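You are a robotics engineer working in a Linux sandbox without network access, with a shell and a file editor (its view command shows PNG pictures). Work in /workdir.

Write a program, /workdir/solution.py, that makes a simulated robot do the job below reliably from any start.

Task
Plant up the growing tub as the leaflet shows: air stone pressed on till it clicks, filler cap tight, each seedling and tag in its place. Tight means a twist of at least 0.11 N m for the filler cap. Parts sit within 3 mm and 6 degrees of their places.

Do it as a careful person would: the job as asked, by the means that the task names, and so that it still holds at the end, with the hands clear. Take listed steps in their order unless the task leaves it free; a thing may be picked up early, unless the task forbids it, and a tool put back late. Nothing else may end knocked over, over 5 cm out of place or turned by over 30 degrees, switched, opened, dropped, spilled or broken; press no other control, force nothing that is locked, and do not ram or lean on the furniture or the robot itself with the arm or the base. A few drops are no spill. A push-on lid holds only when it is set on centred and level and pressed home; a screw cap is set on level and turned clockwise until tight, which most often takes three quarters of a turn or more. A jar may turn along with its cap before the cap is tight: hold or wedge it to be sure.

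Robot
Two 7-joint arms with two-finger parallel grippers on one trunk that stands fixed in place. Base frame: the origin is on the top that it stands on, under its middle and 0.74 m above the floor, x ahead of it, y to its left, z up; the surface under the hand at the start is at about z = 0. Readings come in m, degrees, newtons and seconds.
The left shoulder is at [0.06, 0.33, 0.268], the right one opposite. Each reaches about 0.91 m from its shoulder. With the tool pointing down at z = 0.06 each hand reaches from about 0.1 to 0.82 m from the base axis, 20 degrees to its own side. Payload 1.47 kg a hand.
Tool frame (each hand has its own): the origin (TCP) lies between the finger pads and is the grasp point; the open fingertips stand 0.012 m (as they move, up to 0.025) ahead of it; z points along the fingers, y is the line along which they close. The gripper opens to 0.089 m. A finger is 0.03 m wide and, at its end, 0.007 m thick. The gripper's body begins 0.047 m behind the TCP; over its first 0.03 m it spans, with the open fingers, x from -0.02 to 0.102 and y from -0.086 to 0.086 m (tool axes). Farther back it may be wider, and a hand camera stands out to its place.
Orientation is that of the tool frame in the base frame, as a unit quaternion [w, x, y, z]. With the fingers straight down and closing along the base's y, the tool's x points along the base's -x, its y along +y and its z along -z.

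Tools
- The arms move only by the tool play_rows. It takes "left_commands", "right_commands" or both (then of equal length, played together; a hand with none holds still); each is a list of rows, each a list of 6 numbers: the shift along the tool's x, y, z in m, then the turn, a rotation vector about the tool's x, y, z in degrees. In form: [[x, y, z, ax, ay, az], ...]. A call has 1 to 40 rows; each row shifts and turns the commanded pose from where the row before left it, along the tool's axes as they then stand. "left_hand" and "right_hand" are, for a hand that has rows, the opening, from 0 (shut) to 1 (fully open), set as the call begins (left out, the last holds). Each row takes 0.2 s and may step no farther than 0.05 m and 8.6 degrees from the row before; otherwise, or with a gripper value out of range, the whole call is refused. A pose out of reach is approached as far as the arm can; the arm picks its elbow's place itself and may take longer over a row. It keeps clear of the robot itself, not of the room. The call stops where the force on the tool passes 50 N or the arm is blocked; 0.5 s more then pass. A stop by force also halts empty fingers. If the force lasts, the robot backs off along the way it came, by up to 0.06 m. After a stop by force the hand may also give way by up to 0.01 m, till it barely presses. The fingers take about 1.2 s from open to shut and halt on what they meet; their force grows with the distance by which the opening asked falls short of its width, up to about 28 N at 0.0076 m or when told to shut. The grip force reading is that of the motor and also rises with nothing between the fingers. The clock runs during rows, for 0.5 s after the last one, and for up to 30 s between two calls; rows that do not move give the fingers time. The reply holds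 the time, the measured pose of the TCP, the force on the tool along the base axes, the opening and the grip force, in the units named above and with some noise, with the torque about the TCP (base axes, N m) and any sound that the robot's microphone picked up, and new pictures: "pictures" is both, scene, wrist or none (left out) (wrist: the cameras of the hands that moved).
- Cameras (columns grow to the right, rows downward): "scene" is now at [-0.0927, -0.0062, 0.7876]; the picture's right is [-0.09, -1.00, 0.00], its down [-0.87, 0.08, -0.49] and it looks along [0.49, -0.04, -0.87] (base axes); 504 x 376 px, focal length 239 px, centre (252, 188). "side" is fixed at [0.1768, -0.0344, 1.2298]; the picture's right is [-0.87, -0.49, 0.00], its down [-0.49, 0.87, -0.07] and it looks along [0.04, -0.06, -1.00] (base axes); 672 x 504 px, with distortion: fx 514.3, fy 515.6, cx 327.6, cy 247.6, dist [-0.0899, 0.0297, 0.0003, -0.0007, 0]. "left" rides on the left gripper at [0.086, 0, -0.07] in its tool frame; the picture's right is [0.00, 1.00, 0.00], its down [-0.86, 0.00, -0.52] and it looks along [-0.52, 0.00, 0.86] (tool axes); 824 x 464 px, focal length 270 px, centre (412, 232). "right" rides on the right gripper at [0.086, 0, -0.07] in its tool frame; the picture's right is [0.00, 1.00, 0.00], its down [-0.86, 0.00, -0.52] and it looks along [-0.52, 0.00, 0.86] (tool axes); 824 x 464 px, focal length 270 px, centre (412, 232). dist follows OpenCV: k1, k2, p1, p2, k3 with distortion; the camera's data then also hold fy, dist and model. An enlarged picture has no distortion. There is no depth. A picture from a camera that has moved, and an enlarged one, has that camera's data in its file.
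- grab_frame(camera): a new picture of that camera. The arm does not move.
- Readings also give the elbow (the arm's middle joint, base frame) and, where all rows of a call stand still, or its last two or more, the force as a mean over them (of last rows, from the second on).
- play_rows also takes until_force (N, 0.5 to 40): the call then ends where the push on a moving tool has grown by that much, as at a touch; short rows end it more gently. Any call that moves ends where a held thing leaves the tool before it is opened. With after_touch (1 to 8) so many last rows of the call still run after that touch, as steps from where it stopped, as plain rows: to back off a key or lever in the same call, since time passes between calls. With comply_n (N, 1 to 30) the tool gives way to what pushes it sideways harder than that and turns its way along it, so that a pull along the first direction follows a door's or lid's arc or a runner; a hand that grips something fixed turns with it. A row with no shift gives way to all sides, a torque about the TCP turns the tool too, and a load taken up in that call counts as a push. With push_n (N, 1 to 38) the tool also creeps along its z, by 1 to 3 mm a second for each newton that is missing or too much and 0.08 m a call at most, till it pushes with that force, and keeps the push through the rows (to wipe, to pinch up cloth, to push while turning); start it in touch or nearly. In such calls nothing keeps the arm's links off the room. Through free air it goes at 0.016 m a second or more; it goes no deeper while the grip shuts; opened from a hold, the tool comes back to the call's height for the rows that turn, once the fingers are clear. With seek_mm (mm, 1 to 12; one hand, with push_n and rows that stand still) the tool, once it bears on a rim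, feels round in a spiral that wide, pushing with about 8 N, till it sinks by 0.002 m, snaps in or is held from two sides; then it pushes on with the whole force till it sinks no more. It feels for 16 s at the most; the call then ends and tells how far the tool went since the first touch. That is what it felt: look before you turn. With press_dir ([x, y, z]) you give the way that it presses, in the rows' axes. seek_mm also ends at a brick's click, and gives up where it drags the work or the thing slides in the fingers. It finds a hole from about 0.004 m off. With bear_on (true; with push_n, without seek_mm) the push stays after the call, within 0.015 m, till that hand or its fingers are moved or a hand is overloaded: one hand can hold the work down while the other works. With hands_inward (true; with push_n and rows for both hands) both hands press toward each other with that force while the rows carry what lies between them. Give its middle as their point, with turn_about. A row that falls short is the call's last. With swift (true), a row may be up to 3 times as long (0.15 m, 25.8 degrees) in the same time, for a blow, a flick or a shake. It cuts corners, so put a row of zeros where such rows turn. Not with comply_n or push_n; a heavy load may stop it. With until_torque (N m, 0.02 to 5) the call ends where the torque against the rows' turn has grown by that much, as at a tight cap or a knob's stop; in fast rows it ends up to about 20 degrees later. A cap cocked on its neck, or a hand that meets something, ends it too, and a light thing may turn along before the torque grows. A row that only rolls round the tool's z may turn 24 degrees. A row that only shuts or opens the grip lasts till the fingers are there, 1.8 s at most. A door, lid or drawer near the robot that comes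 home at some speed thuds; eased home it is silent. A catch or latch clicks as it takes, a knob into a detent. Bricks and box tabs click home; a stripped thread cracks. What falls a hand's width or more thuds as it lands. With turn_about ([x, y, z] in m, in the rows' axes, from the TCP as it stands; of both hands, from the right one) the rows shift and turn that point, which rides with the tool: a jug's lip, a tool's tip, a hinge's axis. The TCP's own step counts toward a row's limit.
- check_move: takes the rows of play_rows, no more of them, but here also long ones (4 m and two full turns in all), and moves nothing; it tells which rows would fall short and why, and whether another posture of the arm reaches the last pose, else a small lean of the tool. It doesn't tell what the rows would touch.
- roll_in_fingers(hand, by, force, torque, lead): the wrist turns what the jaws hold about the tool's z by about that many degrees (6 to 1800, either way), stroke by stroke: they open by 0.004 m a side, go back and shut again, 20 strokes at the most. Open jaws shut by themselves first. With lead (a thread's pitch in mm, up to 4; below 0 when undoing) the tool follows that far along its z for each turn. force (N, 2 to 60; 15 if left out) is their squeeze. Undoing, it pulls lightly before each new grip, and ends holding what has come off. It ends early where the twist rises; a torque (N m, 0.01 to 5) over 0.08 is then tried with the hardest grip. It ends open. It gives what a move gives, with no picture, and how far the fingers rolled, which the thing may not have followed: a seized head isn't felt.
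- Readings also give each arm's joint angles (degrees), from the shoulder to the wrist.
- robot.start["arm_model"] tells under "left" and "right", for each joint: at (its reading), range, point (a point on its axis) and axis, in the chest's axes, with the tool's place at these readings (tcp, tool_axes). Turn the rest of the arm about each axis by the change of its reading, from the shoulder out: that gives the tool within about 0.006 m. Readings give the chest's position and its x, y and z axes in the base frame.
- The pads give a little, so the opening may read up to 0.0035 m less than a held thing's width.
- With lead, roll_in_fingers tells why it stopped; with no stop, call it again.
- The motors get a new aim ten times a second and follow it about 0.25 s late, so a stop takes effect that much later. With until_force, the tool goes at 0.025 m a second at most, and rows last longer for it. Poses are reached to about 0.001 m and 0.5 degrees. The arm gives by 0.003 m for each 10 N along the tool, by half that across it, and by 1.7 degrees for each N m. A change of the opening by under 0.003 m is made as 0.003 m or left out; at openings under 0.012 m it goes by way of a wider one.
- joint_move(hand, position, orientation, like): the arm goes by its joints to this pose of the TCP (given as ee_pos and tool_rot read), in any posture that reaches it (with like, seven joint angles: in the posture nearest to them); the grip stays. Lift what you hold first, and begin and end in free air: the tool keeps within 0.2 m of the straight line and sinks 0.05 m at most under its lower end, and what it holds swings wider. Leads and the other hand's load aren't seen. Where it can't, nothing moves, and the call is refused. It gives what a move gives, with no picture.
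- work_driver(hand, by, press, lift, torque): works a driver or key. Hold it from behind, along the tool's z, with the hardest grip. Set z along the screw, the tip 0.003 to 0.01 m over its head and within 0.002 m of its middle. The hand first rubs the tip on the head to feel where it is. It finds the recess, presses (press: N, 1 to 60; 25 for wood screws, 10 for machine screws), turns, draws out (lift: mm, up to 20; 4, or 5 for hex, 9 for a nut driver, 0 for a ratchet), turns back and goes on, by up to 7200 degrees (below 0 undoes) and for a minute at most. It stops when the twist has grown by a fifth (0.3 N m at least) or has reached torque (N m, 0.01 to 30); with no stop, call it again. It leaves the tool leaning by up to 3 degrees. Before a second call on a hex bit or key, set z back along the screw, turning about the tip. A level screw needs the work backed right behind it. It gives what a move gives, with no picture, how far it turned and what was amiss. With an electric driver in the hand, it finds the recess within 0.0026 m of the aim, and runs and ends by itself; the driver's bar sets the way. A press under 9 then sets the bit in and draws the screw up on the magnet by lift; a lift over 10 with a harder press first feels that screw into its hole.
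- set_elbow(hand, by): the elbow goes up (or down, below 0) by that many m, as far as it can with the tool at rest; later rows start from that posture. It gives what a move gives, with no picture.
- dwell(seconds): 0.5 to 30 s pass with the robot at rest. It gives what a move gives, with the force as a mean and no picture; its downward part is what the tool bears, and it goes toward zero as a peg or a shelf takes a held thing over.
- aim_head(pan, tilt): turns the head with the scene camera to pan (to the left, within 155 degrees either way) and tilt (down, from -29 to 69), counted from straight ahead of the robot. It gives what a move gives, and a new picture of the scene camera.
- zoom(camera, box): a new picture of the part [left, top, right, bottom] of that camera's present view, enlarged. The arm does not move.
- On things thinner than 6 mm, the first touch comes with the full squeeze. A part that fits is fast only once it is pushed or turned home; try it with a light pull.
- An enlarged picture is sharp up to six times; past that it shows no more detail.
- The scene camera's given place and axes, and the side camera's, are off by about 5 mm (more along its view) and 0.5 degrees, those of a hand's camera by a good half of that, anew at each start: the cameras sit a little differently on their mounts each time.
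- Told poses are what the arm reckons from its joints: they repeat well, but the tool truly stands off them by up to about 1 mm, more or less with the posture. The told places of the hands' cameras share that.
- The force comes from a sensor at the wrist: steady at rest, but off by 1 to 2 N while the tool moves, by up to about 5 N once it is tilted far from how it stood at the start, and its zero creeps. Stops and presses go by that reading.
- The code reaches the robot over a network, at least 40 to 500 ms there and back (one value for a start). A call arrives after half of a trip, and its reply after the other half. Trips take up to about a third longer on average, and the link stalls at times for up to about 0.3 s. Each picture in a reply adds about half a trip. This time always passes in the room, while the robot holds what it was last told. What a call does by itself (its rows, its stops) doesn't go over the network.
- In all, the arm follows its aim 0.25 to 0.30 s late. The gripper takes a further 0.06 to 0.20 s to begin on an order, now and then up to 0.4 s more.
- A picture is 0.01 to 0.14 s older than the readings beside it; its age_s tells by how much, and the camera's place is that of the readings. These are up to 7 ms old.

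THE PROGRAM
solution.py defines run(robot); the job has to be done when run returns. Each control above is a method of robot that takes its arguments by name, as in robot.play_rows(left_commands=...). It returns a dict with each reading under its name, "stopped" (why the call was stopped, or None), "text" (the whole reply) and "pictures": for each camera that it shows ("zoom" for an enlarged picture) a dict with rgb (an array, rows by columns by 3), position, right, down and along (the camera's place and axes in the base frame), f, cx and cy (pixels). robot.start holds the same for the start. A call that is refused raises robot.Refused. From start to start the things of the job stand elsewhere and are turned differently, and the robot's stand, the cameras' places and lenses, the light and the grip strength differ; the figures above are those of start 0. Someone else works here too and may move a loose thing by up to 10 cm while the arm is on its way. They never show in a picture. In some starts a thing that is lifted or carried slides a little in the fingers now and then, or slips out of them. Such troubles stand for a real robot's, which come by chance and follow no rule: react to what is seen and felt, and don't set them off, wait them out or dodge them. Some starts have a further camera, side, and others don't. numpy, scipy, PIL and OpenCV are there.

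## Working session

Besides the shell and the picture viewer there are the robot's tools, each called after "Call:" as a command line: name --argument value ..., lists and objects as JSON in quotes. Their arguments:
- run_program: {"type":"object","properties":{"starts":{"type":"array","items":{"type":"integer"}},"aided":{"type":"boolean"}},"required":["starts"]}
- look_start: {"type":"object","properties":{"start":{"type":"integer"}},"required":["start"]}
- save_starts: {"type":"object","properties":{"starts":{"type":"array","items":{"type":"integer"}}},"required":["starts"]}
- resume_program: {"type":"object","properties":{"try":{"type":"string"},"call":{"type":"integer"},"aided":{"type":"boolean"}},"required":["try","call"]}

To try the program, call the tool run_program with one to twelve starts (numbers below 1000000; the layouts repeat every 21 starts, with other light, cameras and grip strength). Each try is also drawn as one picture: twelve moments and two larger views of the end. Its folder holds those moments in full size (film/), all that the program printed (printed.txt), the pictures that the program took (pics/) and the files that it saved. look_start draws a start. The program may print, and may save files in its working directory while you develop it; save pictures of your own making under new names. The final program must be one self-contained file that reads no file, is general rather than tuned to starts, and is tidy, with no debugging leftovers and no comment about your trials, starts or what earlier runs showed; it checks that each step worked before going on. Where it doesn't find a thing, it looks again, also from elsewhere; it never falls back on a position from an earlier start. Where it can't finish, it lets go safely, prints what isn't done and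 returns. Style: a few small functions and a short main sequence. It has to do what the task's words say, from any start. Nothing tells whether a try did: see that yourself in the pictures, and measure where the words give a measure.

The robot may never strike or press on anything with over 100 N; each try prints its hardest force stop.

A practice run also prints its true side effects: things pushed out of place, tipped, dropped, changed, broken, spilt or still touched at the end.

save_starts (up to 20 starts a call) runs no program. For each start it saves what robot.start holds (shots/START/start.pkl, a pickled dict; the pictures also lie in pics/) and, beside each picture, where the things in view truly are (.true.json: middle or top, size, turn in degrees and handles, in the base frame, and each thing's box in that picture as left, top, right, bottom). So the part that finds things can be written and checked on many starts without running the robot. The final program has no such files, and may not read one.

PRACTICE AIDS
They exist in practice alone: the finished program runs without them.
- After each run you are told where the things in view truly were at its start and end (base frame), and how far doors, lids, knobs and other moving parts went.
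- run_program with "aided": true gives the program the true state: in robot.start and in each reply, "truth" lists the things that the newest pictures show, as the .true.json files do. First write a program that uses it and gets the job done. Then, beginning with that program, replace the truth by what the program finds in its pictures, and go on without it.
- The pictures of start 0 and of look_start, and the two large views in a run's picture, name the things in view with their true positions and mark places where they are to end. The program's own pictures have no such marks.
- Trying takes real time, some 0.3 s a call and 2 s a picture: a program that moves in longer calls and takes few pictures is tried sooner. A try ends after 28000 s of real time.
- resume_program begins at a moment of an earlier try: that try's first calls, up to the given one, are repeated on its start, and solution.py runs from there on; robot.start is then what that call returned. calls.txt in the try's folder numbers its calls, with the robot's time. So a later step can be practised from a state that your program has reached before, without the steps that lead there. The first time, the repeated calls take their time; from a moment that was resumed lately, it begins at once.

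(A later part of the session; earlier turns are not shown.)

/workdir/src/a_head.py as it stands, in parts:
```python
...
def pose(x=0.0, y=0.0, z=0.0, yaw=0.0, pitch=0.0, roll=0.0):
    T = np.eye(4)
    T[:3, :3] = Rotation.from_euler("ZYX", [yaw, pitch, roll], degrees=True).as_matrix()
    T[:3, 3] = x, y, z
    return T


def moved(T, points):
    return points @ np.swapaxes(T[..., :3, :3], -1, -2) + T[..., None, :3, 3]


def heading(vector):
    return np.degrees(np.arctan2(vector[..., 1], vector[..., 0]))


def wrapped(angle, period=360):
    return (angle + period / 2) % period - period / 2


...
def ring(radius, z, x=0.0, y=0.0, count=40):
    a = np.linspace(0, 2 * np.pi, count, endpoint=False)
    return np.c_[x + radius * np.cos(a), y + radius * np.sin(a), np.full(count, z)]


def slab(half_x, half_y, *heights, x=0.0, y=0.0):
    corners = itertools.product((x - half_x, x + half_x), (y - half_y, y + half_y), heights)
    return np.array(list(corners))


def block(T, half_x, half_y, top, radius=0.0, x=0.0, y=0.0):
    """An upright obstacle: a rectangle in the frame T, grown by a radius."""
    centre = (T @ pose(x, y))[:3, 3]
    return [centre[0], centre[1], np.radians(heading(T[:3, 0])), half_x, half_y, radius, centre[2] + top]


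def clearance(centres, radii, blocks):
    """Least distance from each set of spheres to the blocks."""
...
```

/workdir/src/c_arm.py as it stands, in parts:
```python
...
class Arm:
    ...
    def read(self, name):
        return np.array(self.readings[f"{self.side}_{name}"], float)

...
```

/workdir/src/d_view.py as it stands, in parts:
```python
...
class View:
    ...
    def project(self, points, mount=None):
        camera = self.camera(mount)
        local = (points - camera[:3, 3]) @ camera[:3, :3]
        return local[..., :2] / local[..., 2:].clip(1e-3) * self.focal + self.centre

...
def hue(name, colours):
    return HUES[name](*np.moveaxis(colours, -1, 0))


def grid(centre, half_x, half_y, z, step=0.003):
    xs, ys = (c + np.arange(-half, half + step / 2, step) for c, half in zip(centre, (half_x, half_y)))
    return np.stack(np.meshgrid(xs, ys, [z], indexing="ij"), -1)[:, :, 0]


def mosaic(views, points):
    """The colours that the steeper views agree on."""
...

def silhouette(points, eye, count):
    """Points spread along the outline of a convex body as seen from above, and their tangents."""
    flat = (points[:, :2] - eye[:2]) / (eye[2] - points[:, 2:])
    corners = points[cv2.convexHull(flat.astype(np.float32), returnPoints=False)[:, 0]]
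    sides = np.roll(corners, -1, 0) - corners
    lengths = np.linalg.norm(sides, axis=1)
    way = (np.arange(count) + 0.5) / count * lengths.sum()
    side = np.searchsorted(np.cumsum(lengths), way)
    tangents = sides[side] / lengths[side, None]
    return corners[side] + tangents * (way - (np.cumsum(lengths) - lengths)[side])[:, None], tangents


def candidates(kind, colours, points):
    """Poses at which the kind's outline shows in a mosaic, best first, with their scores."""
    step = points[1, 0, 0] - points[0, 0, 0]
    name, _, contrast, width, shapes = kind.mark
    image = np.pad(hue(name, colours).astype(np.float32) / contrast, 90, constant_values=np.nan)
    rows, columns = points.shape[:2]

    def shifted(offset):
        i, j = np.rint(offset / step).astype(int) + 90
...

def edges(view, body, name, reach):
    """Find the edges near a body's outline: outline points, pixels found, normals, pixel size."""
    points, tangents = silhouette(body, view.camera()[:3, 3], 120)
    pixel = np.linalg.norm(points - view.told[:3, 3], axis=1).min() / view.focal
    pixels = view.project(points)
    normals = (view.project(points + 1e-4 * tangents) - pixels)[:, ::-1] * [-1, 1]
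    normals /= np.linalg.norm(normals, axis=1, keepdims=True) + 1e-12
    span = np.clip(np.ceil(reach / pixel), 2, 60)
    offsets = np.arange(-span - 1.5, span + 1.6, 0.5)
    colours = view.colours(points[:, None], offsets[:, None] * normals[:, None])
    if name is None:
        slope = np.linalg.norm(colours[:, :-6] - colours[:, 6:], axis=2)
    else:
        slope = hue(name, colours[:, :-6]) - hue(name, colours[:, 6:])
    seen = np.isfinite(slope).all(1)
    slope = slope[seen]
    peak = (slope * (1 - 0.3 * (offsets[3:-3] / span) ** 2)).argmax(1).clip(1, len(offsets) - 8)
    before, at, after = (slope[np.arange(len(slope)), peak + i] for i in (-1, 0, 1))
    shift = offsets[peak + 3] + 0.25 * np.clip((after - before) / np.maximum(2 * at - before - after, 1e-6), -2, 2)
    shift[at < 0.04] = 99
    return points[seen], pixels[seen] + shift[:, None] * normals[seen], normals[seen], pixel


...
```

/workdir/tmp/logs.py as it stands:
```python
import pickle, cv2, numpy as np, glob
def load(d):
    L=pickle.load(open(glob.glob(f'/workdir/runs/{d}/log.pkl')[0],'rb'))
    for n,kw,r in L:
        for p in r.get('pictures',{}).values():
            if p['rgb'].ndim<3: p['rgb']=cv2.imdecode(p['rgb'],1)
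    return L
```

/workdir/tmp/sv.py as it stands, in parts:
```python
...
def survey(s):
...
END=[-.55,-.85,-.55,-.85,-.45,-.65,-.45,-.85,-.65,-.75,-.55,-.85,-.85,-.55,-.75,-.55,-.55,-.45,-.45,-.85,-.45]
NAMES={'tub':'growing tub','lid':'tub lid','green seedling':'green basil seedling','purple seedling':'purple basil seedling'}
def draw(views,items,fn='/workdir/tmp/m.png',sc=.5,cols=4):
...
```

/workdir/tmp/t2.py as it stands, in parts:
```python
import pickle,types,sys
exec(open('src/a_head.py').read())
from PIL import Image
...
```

View /workdir/tmp/m.png

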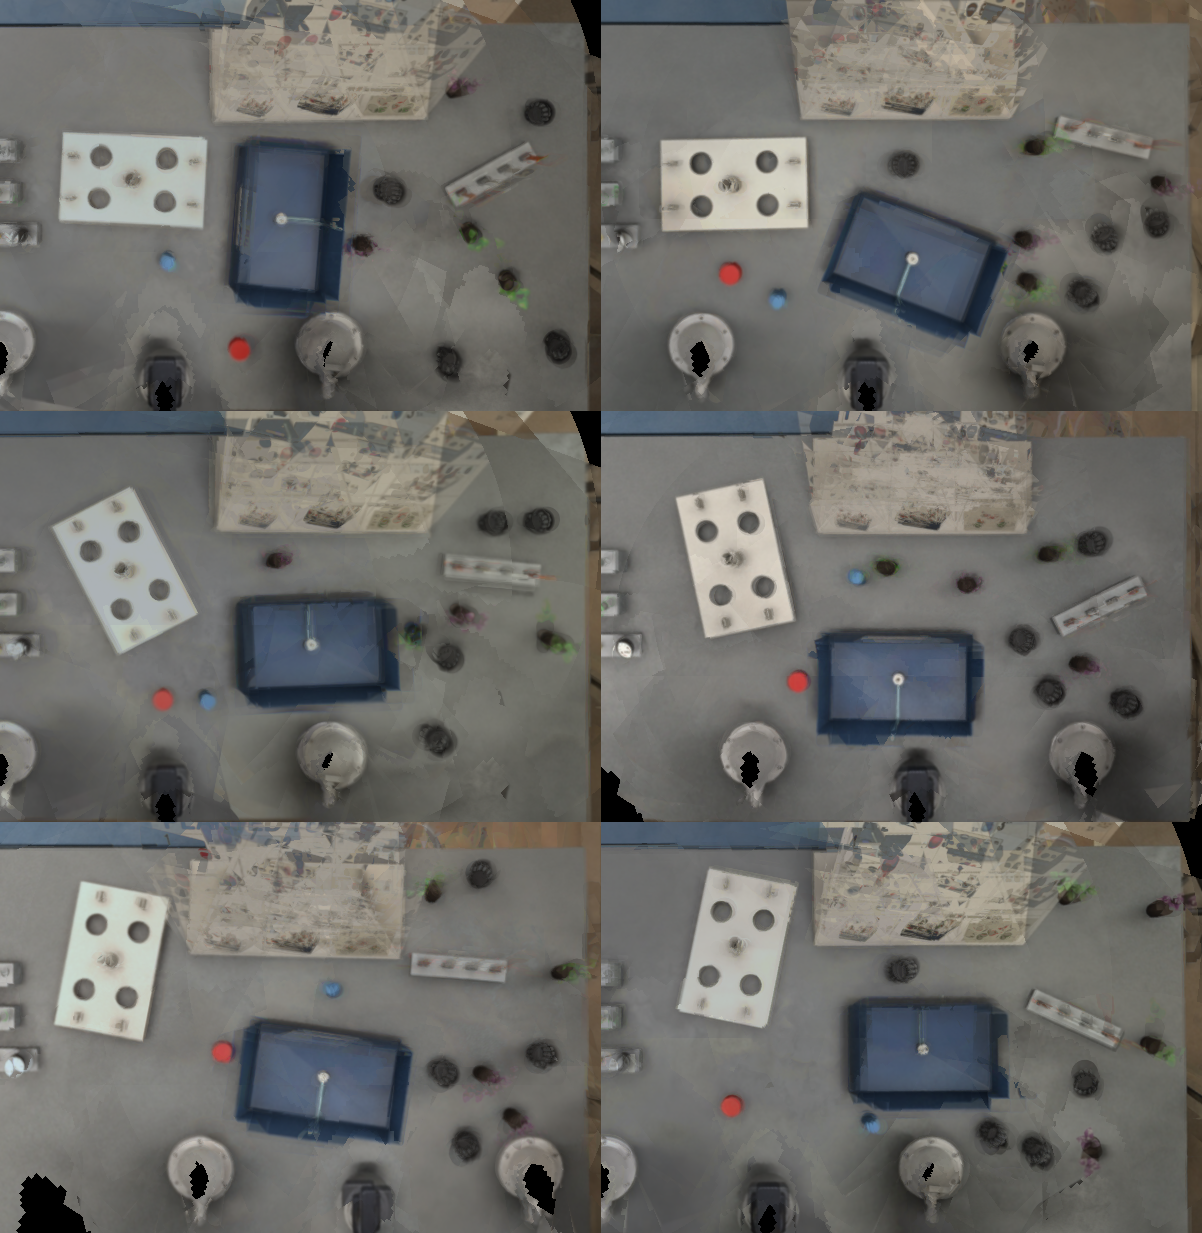

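```bash
cd /workdir/tmp && cat > sv6.py <<'E'
from sv import *
def spot(k,M,P,blocks):
    for sc,T in candidates(k,M,P):
        if clearance(np.r_[T[:2,3],-1][None],0.012,blocks)>0: yield sc,T
TUB.solids.append((0.145,0.09,0.003))
LEAFLET.mark=("pale",0.015,0.25,0.009,[(slab(0.21,0.025,0,y=0.02),1,48)])
for s in map(int,sys.argv[1:]):
    t0=time.time(); arms,V,tr=survey(s); e=END[s]
    P={z:grid((.32,e+.58),.39,.6,z) for z in (.015,.07)}; M={z:mosaic(V,P[z]) for z in P}; out=f'{s:2d}'
    blocks=[block(a.foot,0,0,1,.066) for a in arms]+[block(pose(-.02),.06,.0,.1,.045)]
    got={}
    for k,n in ((TUB,1),(LID,1),(LEAFLET,1),(HOLDER,1),(CAP,1),(STONE,1),(GREEN,2),(PURPLE,2),(POT,4)):
        g=spot(k,M[k.mark[1]],P[k.mark[1]],blocks); R=[]
        for _ in range(n):
            sc,T=next(g); R.append((sc,T)); blocks+=[block(T,*x) for x in k.solids]
        nxt=next(g,(0,0))[0]
        X=[np.array(t['centre'][:2]) for t in tr if t['name']==NAMES.get(k.name,k.name)]
        if k is HOLDER: X=[np.mean([t['centre'][:2] for t in tr if t['name'].endswith(' tag')],0)]
        if k is LEAFLET: out+=f' | leaf {sc:.2f}/{nxt:.2f} {T[0,3]:.3f} {T[1,3]-e:.3f} {heading(T[:3,0]):.0f}'; continue
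        d=max(min(np.linalg.norm(T[:2,3]-x) for x in X) for sc,T in R)
        out+=f' | {k.name[:3]} {sc:.2f}/{nxt:.2f} {1000*d:2.0f}'
    print(out,round(time.time()-t0,1),flush=True)
E
python3 sv6.py $(seq 0 20) 2>&1 | grep -v Warn
```

```text
 0 | tub 1.00/0.53 11 | lid 1.00/0.38  5 | leaf 0.62/0.53 0.437 0.079 -90 | tag 0.68/0.55 484 | fil 0.97/0.29  4 | air 0.99/0.62  5 | gre 1.00/0.86  5 | pur 0.71/0.63 252 | net 0.71/0.53 421 2.7
 1 | tub 1.00/0.49  9 | lid 0.99/0.44  4 | leaf 0.60/0.46 0.437 0.091 -90 | tag 0.59/0.59 944 | fil 0.97/0.40  6 | air 0.99/0.71  5 | gre 1.00/0.92  6 | pur 0.71/0.54 372 | net 0.81/0.55  9 2.3
 2 | tub 1.00/0.49  5 | lid 0.99/0.50  1 | leaf 0.54/0.49 0.266 1.051 -84 | tag 0.92/0.60  4 | fil 0.99/0.26  2 | air 0.98/0.67  1 | gre 1.00/0.53  5 | pur 0.90/0.59  6 | net 0.80/0.60  9 2.3
 3 | tub 0.99/0.49 15 | lid 0.99/0.40  1 | leaf 0.50/0.45 0.647 0.997 -90 | tag 0.81/0.64  3 | fil 0.99/0.34  4 | air 0.98/0.74  2 | gre 1.00/0.93  5 | pur 0.91/0.54  3 | net 0.70/0.70 117 2.5
 4 | tub 1.00/0.53  7 | lid 0.99/0.41  1 | leaf 0.61/0.50 0.428 0.091 -96 | tag 0.62/0.58 188 | fil 0.97/0.35  2 | air 0.98/0.55  1 | gre 0.78/0.71 911 | pur 0.94/0.71 11 | net 0.68/0.57 406 2.4
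 5 | tub 1.00/0.53  6 | lid 0.99/0.38  4 | leaf 0.47/0.44 0.653 0.976 -90 | tag 0.91/0.74  8 | fil 0.98/0.31  3 | air 0.98/0.79  4 | gre 1.00/0.78 13 | pur 0.97/0.59  4 | net 0.73/0.59  8 2.4
 6 | tub 1.00/0.52  9 | lid 0.99/0.42  2 | leaf 0.56/0.52 0.437 0.091 -90 | tag 0.58/0.56 263 | fil 0.99/0.29  4 | air 0.91/0.86  4 | gre 1.00/0.80  3 | pur 0.89/0.67  9 | net 0.71/0.65 333 2.9
 7 | tub 0.98/0.46  8 | lid 1.00/0.36  3 | leaf 0.63/0.54 0.434 0.091 -90 | tag 0.58/0.54 513 | fil 0.99/0.30  4 | air 0.96/0.72  6 | gre 1.00/0.80  8 | pur 0.97/0.59  1 | net 0.63/0.62 372 2.8
 8 | tub 1.00/0.60  8 | lid 0.99/0.38  3 | leaf 0.61/0.46 0.428 0.076 -105 | tag 0.69/0.56 383 | fil 0.98/0.27  1 | air 0.97/0.75  4 | gre 0.86/0.61 852 | pur 0.91/0.65  4 | net 0.80/0.77 108 2.2
 9 | tub 1.00/0.56  5 | lid 0.99/0.39  1 | leaf 0.63/0.48 0.428 0.091 -93 | tag 0.59/0.52 445 | fil 0.99/0.31  2 | air 0.97/0.64  1 | gre 0.91/0.55 959 | pur 0.91/0.52  4 | net 0.76/0.75 247 2.5
10 | tub 1.00/0.60  8 | lid 0.99/0.40  6 | leaf 0.61/0.50 0.437 0.076 -87 | tag 0.63/0.56 480 | fil 1.00/0.30  4 | air 0.96/0.79  3 | gre 0.87/0.54 761 | pur 0.92/0.61 11 | net 0.75/0.53 10 2.3
11 | tub 0.99/0.47 11 | lid 1.00/0.39  1 | leaf 0.57/0.49 0.395 0.085 -99 | tag 0.64/0.61 551 | fil 0.98/0.34  4 | air 0.98/0.72  4 | gre 1.00/0.88  8 | pur 0.91/0.60  6 | net 0.47/0.46 262 2.6
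12 | tub 0.99/0.49 10 | lid 0.99/0.41  0 | leaf 0.62/0.49 0.407 0.079 -81 | tag 0.66/0.66 568 | fil 0.96/0.36  2 | air 0.99/0.66  1 | gre 1.00/0.93  3 | pur 0.92/0.55  7 | net 0.58/0.56 79 2.3
13 | tub 1.00/0.50  6 | lid 0.99/0.41  3 | leaf 0.52/0.50 0.653 0.964 -90 | tag 0.84/0.70  2 | fil 0.97/0.35  2 | air 0.99/0.65  2 | gre 1.00/0.82  6 | pur 0.95/0.68  7 | net 0.83/0.69  7 2.2
14 | tub 1.00/0.47  9 | lid 0.99/0.40  4 | leaf 0.62/0.54 0.446 0.079 -90 | tag 0.64/0.63 414 | fil 0.99/0.30  5 | air 0.99/0.68  4 | gre 1.00/0.87  5 | pur 0.90/0.56  6 | net 0.69/0.56 509 2.3
15 | tub 1.00/0.51  9 | lid 0.98/0.41  3 | leaf 0.52/0.47 0.467 0.100 -78 | tag 0.69/0.64 478 | fil 0.88/0.30  4 | air 0.97/0.62  1 | gre 0.98/0.80  5 | pur 0.66/0.59 733 | net 0.81/0.67 10 2.3
16 | tub 1.00/0.57  9 | lid 1.00/0.47  4 | leaf 0.48/0.47 0.653 0.889 -90 | tag 0.96/0.58  3 | fil 1.00/0.28  4 | air 0.99/0.42  2 | gre 1.00/0.89  2 | pur 0.90/0.50  5 | net 0.76/0.54  5 3.3
17 | tub 1.00/0.52  4 | lid 0.99/0.44  4 | leaf 0.53/0.49 0.650 0.991 -90 | tag 0.93/0.58  2 | fil 0.98/0.31  5 | air 0.99/0.70  4 | gre 1.00/0.84  6 | pur 0.96/0.72  4 | net 0.82/0.59 12 2.6
18 | tub 1.00/0.51  9 | lid 1.00/0.45  1 | leaf 0.61/0.52 0.425 0.055 -87 | tag 0.56/0.55 235 | fil 0.99/0.29  4 | air 0.97/0.68  3 | gre 0.99/0.83  3 | pur 0.97/0.59  6 | net 0.67/0.62 361 2.1
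19 | tub 1.00/0.44 14 | lid 0.99/0.40  6 | leaf 0.63/0.49 0.149 0.424 -84 | tag 0.71/0.58 33 | fil 0.98/0.00  6 | air 0.51/0.42 567 | gre 1.00/0.92  8 | pur 0.98/0.56 10 | net 0.51/0.49 224 2.1
20 | tub 1.00/0.55  6 | lid 0.98/0.42  2 | leaf 0.58/0.51 0.449 0.103 -87 | tag 0.59/0.59 341 | fil 0.98/0.27  5 | air 0.95/0.45  1 | gre 1.00/0.79  7 | pur 0.87/0.75  7 | net 0.63/0.61 250 2.1
```

```bash
cd /workdir && python3 - <<'E'
import re
a=open('src/a_head.py').read()
a+='''

def silhouette(points, eye, count):
    """Points spread along the outline of a convex body as seen from above, and their tangents."""
    flat = (points[:, :2] - eye[:2]) / (eye[2] - points[:, 2:])
    corners = points[cv2.convexHull(flat.astype(np.float32), returnPoints=False)[:, 0]]
    sides = np.roll(corners, -1, 0) - corners
    lengths = np.linalg.norm(sides, axis=1)
    way = (np.arange(count) + 0.5) / count * lengths.sum()
    side = np.searchsorted(np.cumsum(lengths), way)
    tangents = sides[side] / lengths[side, None]
    return corners[side] + tangents * (way - (np.cumsum(lengths) - lengths)[side])[:, None], tangents


def rim(shape, width, count=24):
    """Pairs of points just inside and just outside a shape's outline."""
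    places, tangents = silhouette(shape, np.array([0, 0, 99]), count)
    outward = width * np.cross(tangents, [0, 0, 1])
    return np.stack([places - outward, places + outward], 1)
'''
open('src/a_head.py','w').write(a)
d=open('src/d_view.py').read()
i=d.index('def silhouette'); j=d.index('def edges')
d=d[:i]+'''def candidates(kind, views, centre, half_x, half_y, step=0.003):
    """Poses at which the kind's mark shows in an area, best first, with their scores."""
    name, level, contrast, pairs = kind.mark
    points = grid(centre, half_x, half_y, level, step)
    image = np.pad(hue(name, mosaic(views, points)).astype(np.float32) / contrast, 90, constant_values=np.nan)
    rows, columns = points.shape[:2]
    best, best_yaw = np.full((rows, columns), -1.0), np.zeros((rows, columns))
    for yaw in kind.yaws:
        total, seen = np.zeros((2, rows, columns), np.float32)
        for pair in np.rint(moved(pose(yaw=yaw), pairs) / step).astype(int) + 90:
            inner, outer = (image[i:i + rows, j:j + columns] for i, j, _ in pair)
            rise = np.clip(inner - outer, -1, 1)
            total += np.where(np.isfinite(rise), rise, 0)
            seen += np.isfinite(rise)
        score = total / np.maximum(seen, 0.7 * len(pairs))
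        best_yaw[score > best] = yaw
        best = np.maximum(best, score)
    best = cv2.GaussianBlur(best, (0, 0), 0.7)
    peaks = np.argwhere((best >= cv2.dilate(best, np.ones((11, 11)))) & (best > 0.25))
    found = [(best[i, j], pose(*points[i, j, :2], 0, best_yaw[i, j])) for i, j in peaks]
    return sorted(found, key=lambda entry: -entry[0])


'''+d[j:]
open('src/d_view.py','w').write(d)
E
cat > src/b_kinds.py <<'E'


# ---------------------------------------------------------------- the parts

@dataclass(eq=False)
class Kind:
    """What is known of a part, in its own frame (origin under its middle).

    mark: how to spot it from above: hue, height, contrast and the point pairs that show it.
    outlines: convex bodies, each with the hue in which it stands out.
    solids: the arguments of block() that cover it.
    """
    name: str
    mark: tuple
    outlines: list
    solids: list
    yaws: tuple = (0,)
    width: float = 0.0
    grip_height: float = 0.0


def turned(*profile):
    return np.vstack([ring(radius, z) for radius, z in profile])


CORNERS = list(itertools.product((1, -1), (1, -1)))
HOLES = [(0.066 * i, 0.043 * j) for i, j in CORNERS]
HALF_TURN = tuple(range(0, 180, 4))
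FRONT = rim(slab(0.21, 0.025, 0, y=0.017), 0.009, 48)

TUB = Kind("tub", ("blue", 0.07, 0.25, rim(slab(0.147, 0.092, 0), 0.015, 36)),
           [(slab(0.145, 0.09, 0, 0.085), "blue"), (turned((0.0112, 0.006), (0.0112, 0.018)), "pale")],
           [(0.145, 0.09, 0.003)] + [(0.145, 0.003, 0.085, 0, 0, y) for y in (-0.087, 0.087)]
           + [(0.003, 0.09, 0.085, 0, x, 0) for x in (-0.142, 0.142)], HALF_TURN)
LID = Kind("lid", ("bright", 0.015, 0.3, np.vstack([rim(slab(0.145, 0.09, 0), 0.007, 28)]
                                                   + [rim(ring(0.0223, 0, *hole), -0.007, 4) for hole in HOLES])),
           [(slab(0.145, 0.09, 0.0135), "bright")] + [(ring(0.0223, 0.0135, *hole), "dark") for hole in HOLES],
           [(0.145, 0.09, 0.005), (0, 0, 0.04, 0.016)], HALF_TURN, 0.032, 0.02)
LEAFLET = Kind("leaflet", ("pale", 0.015, 0.2, FRONT[FRONT[:, 1, 1] < 0.04]),
               [(np.vstack([slab(0.21, 0, 0.004), slab(0.21, 0, 0.265, y=0.1)]), None)],
               [(0.215, 0.095 - y / 2, z, 0, 0, 0.095 + y / 2) for y, z in
                ((0, 0.05), (0.018, 0.1), (0.036, 0.15), (0.054, 0.2), (0.072, 0.27))], tuple(range(-110, -69, 2)))
HOLDER = Kind("tag holder", ("bright", 0.015, 0.2, rim(slab(0.096, 0.02, 0), 0.006, 32)),
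              [(slab(0.096, 0.02, 0.012), "bright")], [(0.096, 0.02, 0.026)], HALF_TURN)
STONE = Kind("air stone", ("blue", 0.015, 0.4, rim(ring(0.0155, 0), 0.007)),
             [(turned((0.0145, 0), (0.0145, 0.028)), "blue")], [(0, 0, 0.03, 0.015)], width=0.0285, grip_height=0.012)
CAP = Kind("filler cap", ("red", 0.015, 0.6, rim(ring(0.02, 0), 0.006)),
           [(turned((0.0197, 0), (0.0197, 0.018)), "red")], [(0, 0, 0.018, 0.02)], width=0.0396, grip_height=0.005)
POT = Kind("net pot", ("dark", 0.03, 0.6, rim(ring(0.027, 0), 0.007)),
           [(turned((0.0185, 0), (0.026, 0.026), (0.026, 0.036)), "dark")], [(0, 0, 0.036, 0.026)],
           width=0.049, grip_height=0.027)
GREEN, PURPLE = (Kind(f"{colour} seedling", (colour, 0.07, 0.17, rim(ring(0.018, 0), 0.011)),
                      [(turned((0.0145, 0), (0.0175, 0.042)), "dark")], [(0, 0, 0.078, 0.019)],
                      width=0.0336, grip_height=0.03) for colour in ("green", "purple"))
E
cd tmp; cat > sv6.py <<'E'
from sv import *
def spot(k,V,e,blocks):
    for sc,T in candidates(k,V,(.32,e+.56),.39,.58):
        if clearance(np.r_[T[:2,3],-1][None],0.012,blocks)>0: yield sc,T
def scan(s,arms,V,tr,verbose=True):
    e=END[s]; out=f'{s:2d}'; t0=time.time()
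    blocks=[block(a.foot,0,0,1,.066) for a in arms]+[block(pose(-.02),.06,.0,.1,.045)]
    got={}
    for k,n in ((TUB,1),(LID,1),(LEAFLET,1),(HOLDER,1),(CAP,1),(STONE,1),(GREEN,2),(PURPLE,2),(POT,4)):
        g=spot(k,V,e,blocks); R=[]
        for _ in range(n):
            sc,T=next(g); R.append((sc,T)); blocks+=[block(T,*x) for x in k.solids]
        nxt=next(g,(0,0))[0]; got[k]=[T for _,T in R]
        X=[np.array(t['centre'][:2]) for t in tr if t['name']==NAMES.get(k.name,k.name)]
        if k is HOLDER: X=[np.mean([t['centre'][:2] for t in tr if t['name'].endswith(' tag')],0)]
        if k is LEAFLET: out+=f' | leaf {sc:.2f}/{nxt:.2f} {T[0,3]:.3f} {T[1,3]-e:.3f} {heading(T[:3,0]):.0f}'; continue
        d=max(min(np.linalg.norm(T[:2,3]-x) for x in X) for sc,T in R)
        if k not in(TUB,LID,CAP): out+=f' | {k.name[:3]} {sc:.2f}/{nxt:.2f} {1000*d:2.0f}'
    if verbose: print(out,round(time.time()-t0,1),flush=True)
    return got
if __name__=='__main__':
  for s in map(int,sys.argv[1:]): scan(s,*survey(s))
E
python3 sv6.py $(seq 0 20) 2>&1 | grep -v Warn
```

```text
 0 | leaf 0.94/0.80 0.497 0.535 -92 | tag 0.88/0.69  1 | air 0.99/0.51  5 | gre 1.00/0.74  5 | pur 0.94/0.71  8 | net 0.89/0.47  2 3.1
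 1 | leaf 0.95/0.87 0.509 0.538 -88 | tag 0.90/0.52  2 | air 0.99/0.62  5 | gre 1.00/0.53  6 | pur 0.97/0.71  8 | net 0.92/0.69  7 3.0
 2 | leaf 0.93/0.79 0.509 0.532 -90 | tag 0.92/0.53  4 | air 0.98/0.58  1 | gre 1.00/0.53  5 | pur 0.90/0.59  6 | net 0.79/0.45  4 3.1
 3 | leaf 0.98/0.79 0.515 0.538 -88 | tag 0.81/0.64  3 | air 0.98/0.74  2 | gre 1.00/0.56  5 | pur 0.91/0.54  3 | net 0.80/0.48  3 3.1
 4 | leaf 0.98/0.73 0.515 0.514 -90 | tag 0.90/0.58  4 | air 0.98/0.46  1 | gre 1.00/0.71  4 | pur 0.94/0.71 11 | net 0.87/0.49  6 2.6
 5 | leaf 0.86/0.73 0.482 0.538 -94 | tag 0.90/0.75  8 | air 0.98/0.79  4 | gre 1.00/0.49 13 | pur 0.97/0.59  4 | net 0.83/0.45  6 2.9
 6 | leaf 0.97/0.82 0.515 0.538 -90 | tag 0.91/0.56  4 | air 0.91/0.86  4 | gre 1.00/0.55  3 | pur 0.89/0.63  9 | net 0.88/0.57  4 2.5
 7 | leaf 0.98/0.78 0.518 0.499 -88 | tag 0.93/0.59  2 | air 0.96/0.72  6 | gre 1.00/0.47  8 | pur 0.97/0.59  1 | net 0.80/0.49  7 2.8
 8 | leaf 0.94/0.90 0.518 0.568 -90 | tag 0.86/0.69  2 | air 0.97/0.68  4 | gre 1.00/0.61  2 | pur 0.91/0.65  4 | net 0.89/0.43  2 2.8
 9 | leaf 0.91/0.71 0.500 0.547 -92 | tag 0.88/0.59  4 | air 0.97/0.78  1 | gre 1.00/0.55  4 | pur 0.91/0.52  4 | net 0.91/0.52  4 2.9
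10 | leaf 0.95/0.73 0.455 0.529 -86 | tag 0.94/0.63  4 | air 0.96/0.79  3 | gre 1.00/0.54  5 | pur 0.92/0.61 11 | net 0.85/0.45  3 2.9
11 | leaf 0.96/0.71 0.512 0.532 -90 | tag 0.92/0.61  5 | air 0.98/0.72  4 | gre 1.00/0.48  8 | pur 0.91/0.60  6 | net 0.86/0.46  8 2.9
12 | leaf 0.97/0.73 0.509 0.541 -90 | tag 0.89/0.67  4 | air 0.99/0.66  1 | gre 1.00/0.54  3 | pur 0.92/0.55  7 | net 0.89/0.50  4 2.9
13 | leaf 0.93/0.76 0.461 0.526 -90 | tag 0.83/0.61  2 | air 0.99/0.65  2 | gre 1.00/0.62  6 | pur 0.95/0.68  7 | net 0.86/0.49  4 2.9
14 | leaf 0.94/0.79 0.515 0.523 -88 | tag 0.89/0.64  4 | air 0.99/0.68  4 | gre 1.00/0.55  5 | pur 0.90/0.56  6 | net 0.92/0.66  2 2.9
15 | leaf 0.92/0.77 0.467 0.535 -90 | tag 0.94/0.69  3 | air 0.97/0.62  1 | gre 0.98/0.64  5 | pur 0.95/0.66  2 | net 0.89/0.46  8 3.0
16 | leaf 0.96/0.80 0.509 0.538 -90 | tag 0.96/0.52  3 | air 0.99/0.42  2 | gre 1.00/0.67  2 | pur 0.90/0.50  5 | net 0.89/0.44  5 3.0
17 | leaf 0.94/0.85 0.488 0.592 -90 | tag 0.93/0.58  4 | air 0.99/0.70  4 | gre 1.00/0.63  6 | pur 0.96/0.72  4 | net 0.89/0.44  5 2.7
18 | leaf 0.96/0.74 0.509 0.541 -90 | tag 0.92/0.54  1 | air 0.97/0.68  3 | gre 0.99/0.56  3 | pur 0.97/0.59  6 | net 0.95/0.60  4 2.9
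19 | leaf 0.96/0.75 0.512 0.547 -90 | tag 0.93/0.79  3 | air 0.95/0.71  6 | gre 1.00/0.54  8 | pur 0.98/0.56 10 | net 0.90/0.49  4 2.8
20 | leaf 0.94/0.78 0.488 0.544 -84 | tag 0.84/0.52  6 | air 0.95/0.55  1 | gre 1.00/0.65  7 | pur 0.87/0.75  7 | net 0.88/0.47 11 3.0
```

```bash
cd /workdir/tmp; cat > sv7.py <<'E'
from sv6 import *
FLAT=[.01,.01,0,4,0,0]
for s in map(int,sys.argv[1:]):
    arms,V,tr=survey(s); got=scan(s,arms,V,tr,False); out=f'{s}'; items=[]
    for k in (TUB,LID,HOLDER,LEAFLET,CAP,STONE,GREEN,POT):
        t0=time.time(); T,share=fit(V,k.outlines,got[k][0],FLAT if len(k.yaws)>1 else [.01,.01,0,0,0,0],0.012); items.append((k.outlines,T))
        X=[t for t in tr if t['name']==NAMES.get(k.name,k.name)]
        if X:
            t=min(X,key=lambda t:np.linalg.norm(T[:2,3]-t['centre'][:2])); d=T[:2,3]-t['centre'][:2]
            out+=f' | {k.name[:3]} {share:.2f} {d[0]*1e3:.1f} {d[1]*1e3:.1f}'+(f' {wrapped(heading(T[:3,0])-t["yaw"],180):.1f}' if len(k.yaws)>1 else '')+f' {time.time()-t0:.1f}s'
        else: out+=f' | {k.name[:3]} {share:.2f}'
    print(out)
draw([V[i] for i in (1,2,3,5)],items,sc=1,cols=2)
E
python3 sv7.py 1 2 3 0 2>&1 | grep -v Warn
```

```text
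1 | tub 0.42 7.9 -9.2 -0.1 0.4s | lid 0.60 -2.1 -2.7 -0.3 0.9s | tag 0.78 | lea 0.43 | fil 0.81 -1.0 -4.3 0.1s | air 0.84 -1.0 -4.4 0.1s | gre 0.62 1.9 -0.4 0.1s | net 0.65 0.0 1.6 0.2s
2 | tub 0.57 -3.3 6.2 -0.4 0.4s | lid 0.65 -0.3 -0.1 0.7 0.7s | tag 0.65 | lea 0.51 | fil 0.71 -0.5 -0.1 0.1s | air 0.58 -1.0 -0.6 0.1s | gre 0.66 -1.2 -4.7 0.1s | net 0.52 1.6 -2.8 0.2s
3 | tub 0.49 0.9 7.0 -0.2 0.4s | lid 0.65 2.8 0.4 0.2 0.9s | tag 0.65 | lea 0.60 | fil 0.95 0.0 0.8 0.1s | air 0.95 -0.5 -0.1 0.2s | gre 0.58 -0.8 -2.8 0.2s | net 0.76 -2.6 -1.3 0.2s
0 | tub 0.74 -10.4 2.5 0.2 0.5s | lid 0.66 -3.6 2.0 0.1 0.8s | tag 0.71 -1.7 0.5 -0.0 0.2s | lea 0.57 | fil 0.64 -4.2 2.7 0.2s | air 0.81 -4.2 0.4 0.1s | gre 0.78 -1.6 -0.2 0.2s | net 0.68 -0.7 1.2 0.2s
```

View /workdir/tmp/m.png

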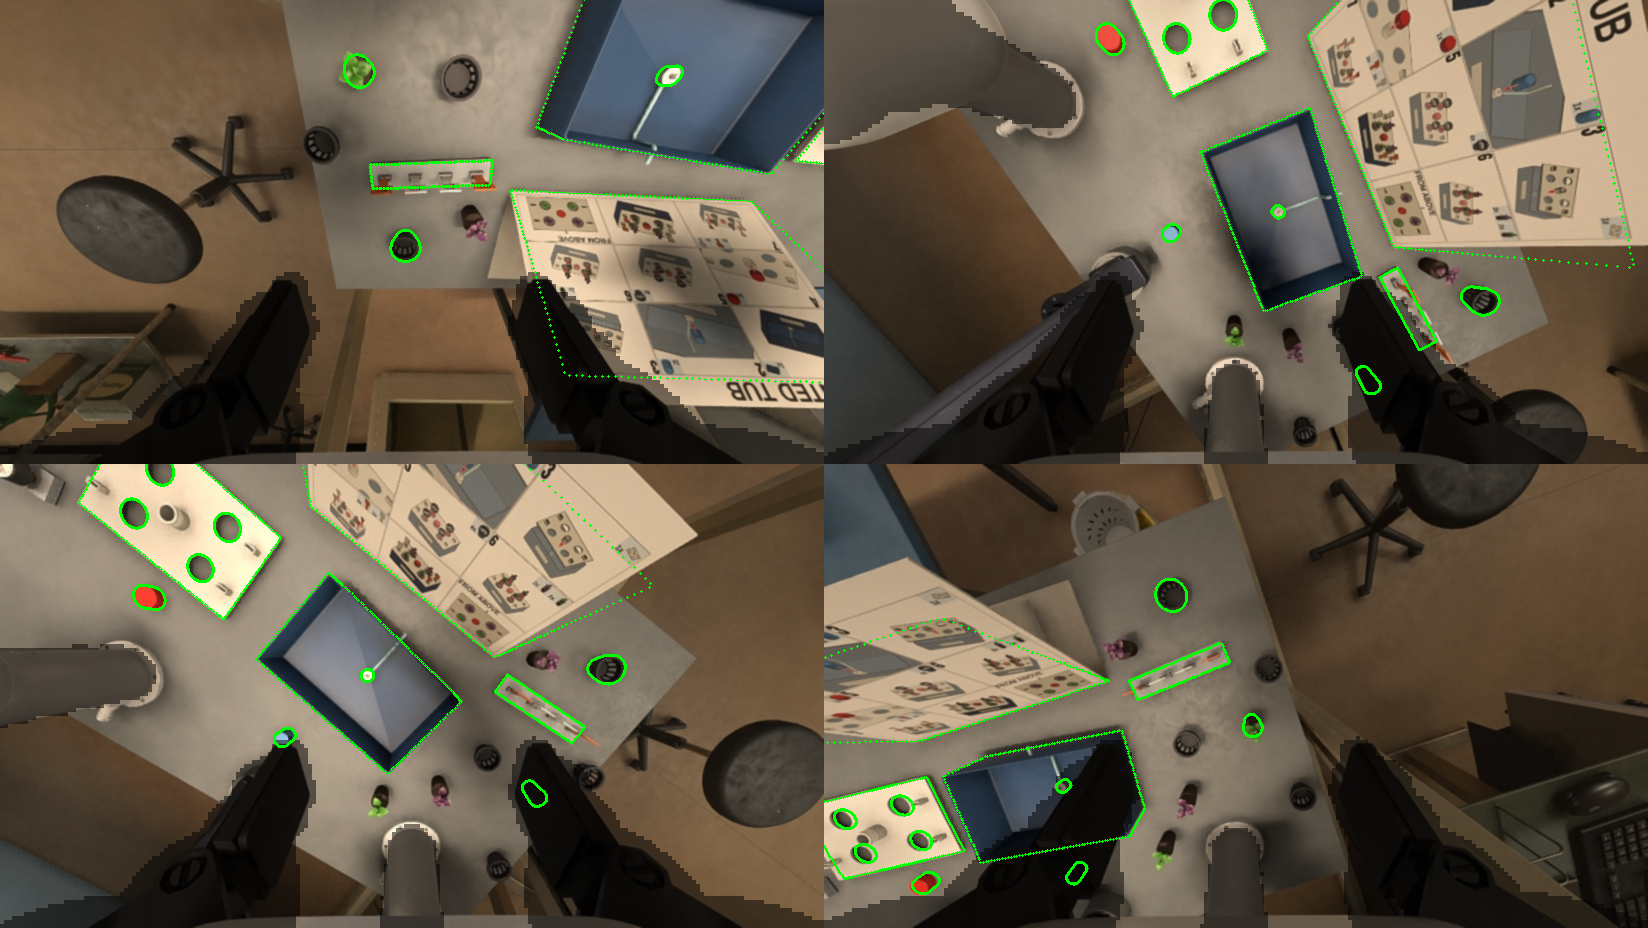

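```bash
cd /workdir/tmp; cat > sv8.py <<'E'
from sv6 import *
arms,V,tr=survey(0); got=scan(0,arms,V,tr,False)
T,_=fit(V,LEAFLET.outlines,got[LEAFLET][0],[.01,.01,0,4,0,0],0.012)
def tri(obs):
    r=least_squares(lambda p:np.concatenate([V[i].project(p[None])[0]-uv for i,uv in obs]),[.6,-.2,.2]); return r.x,np.abs(r.fun).max()
for obs in ([(3,(696,71)),(2,(808,238)),(5,(144,95))],[(3,(495,192)),(2,(570,245)),(5,(284,217)),(1,(511,191))],[(5,(244,117)),(1,(489,279))]):
    p,e=tri(obs); print(moved(np.linalg.inv(T),p[None]).round(3),e)
E
python3 sv8.py
```

```text
[[0.226 0.173 0.219]] 17.98003502046538
[[0.208 0.001 0.006]] 0.972336818413595
[[0.211 0.188 0.013]] 0.40497703557036857
```

```bash
cd /workdir/tmp; cat >> sv8.py <<'E'
for obs in ([(3,(696,71)),(5,(144,95))],[(3,(696,71)),(2,(808,238))],[(2,(808,238)),(5,(144,95))]):
    p,e=tri(obs); print(moved(np.linalg.inv(T),p[None]).round(3),e)
for y,z in ((.1,.265),(.15,.265),(.19,.265),(.17,.26)):
    print(y,z,[V[i].project(moved(T,np.array([[.21,y,z]])))[0].round() for i in (2,3,5)])
E
python3 sv8.py
```

```text
[[0.226 0.173 0.219]] 17.98003502046538
[[0.208 0.001 0.006]] 0.972336818413595
[[0.211 0.188 0.013]] 0.40497703557036857
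[[0.23  0.169 0.231]] 12.448325330759019
[[0.273 0.246 0.153]] 3.615321043580991
[[0.22  0.164 0.217]] 0.310565143079657
0.1 0.265 [array([810., 268.]), array([653., 121.]), array([116., 154.])]
0.15 0.265 [array([861., 246.]), array([696.,  74.]), array([88., 98.])]
0.19 0.265 [array([903., 228.]), array([732.,  33.]), array([65., 51.])]
0.17 0.26 [array([873., 236.]), array([708.,  56.]), array([83., 77.])]
```

```bash
cd /workdir && python3 - <<'E'
import pickle,numpy as np
st=pickle.load(open('shots/0/start.pkl','rb'))
for h in('left','right'): print(h,st['arm_model'][h]['range'],np.round(st['arm_model'][h]['point'],3).tolist())
E
cat tmp/g3.py | head -60; grep -h "joint_move\|roll_in" runs/010_start0/calls.txt runs/009_start0/calls.txt | head -5
```

```text
left [[-175.0, 175.0], [-116.0, 118.0], [-175.0, 175.0], [-3.0, 181.0], [-175.0, 175.0], [-95.0, 178.0], [-175.0, 175.0]] [[0.06, 0.33, 0.0], [0.06, 0.33, 0.0], [0.13, 0.291, 0.282], [0.168, 0.257, 0.268], [0.434, 0.033, 0.314], [0.434, 0.033, 0.314], [0.491, -0.017, 0.218]]
right [[-175.0, 175.0], [-116.0, 118.0], [-175.0, 175.0], [-3.0, 181.0], [-175.0, 175.0], [-95.0, 178.0], [-175.0, 175.0]] [[0.06, -0.33, 0.0], [0.06, -0.33, 0.0], [-0.027, -0.194, 0.244], [0.017, -0.209, 0.269], [0.329, -0.355, 0.338], [0.329, -0.355, 0.338], [0.396, -0.392, 0.241]]
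import sys; sys.path.insert(0,'tmp')
from fit0 import *
def top(v,z,px=.004):
    x,y=np.meshgrid(np.arange(1.1,-.9,-px),np.arange(1.1,-1.2,-px),indexing='ij')
    X=np.dstack([x,y,0*x+z]); uv=project(v,X).astype(np.float32)
    im=cv2.remap(v['rgb'],uv[...,0],uv[...,1],cv2.INTER_LINEAR); im[(X-v['position'])@v['along']<0]=0
    im=np.clip(im*1.4,0,255).astype(np.uint8)
    im[::25,::3]=(255,0,0); im[::3,::25]=(255,0,0); im[275,:]=(255,255,0); im[:,275]=(255,255,0); return im
rows=[]
for z in (0,-.74):
    rows.append(np.hstack([top(pickle.load(open(f'shots/{s}/start.pkl','rb'))['pictures'][c],z) for s,c in((0,'scene'),(13,'scene'),(7,'scene'))]))
Image.fromarray(np.vstack(rows)).save('tmp/m.png')
1 2.3 s joint_move
2 5.8 s joint_move
8 13.2 s joint_move
21 33.0 s joint_move
26 41.1 s joint_move
```

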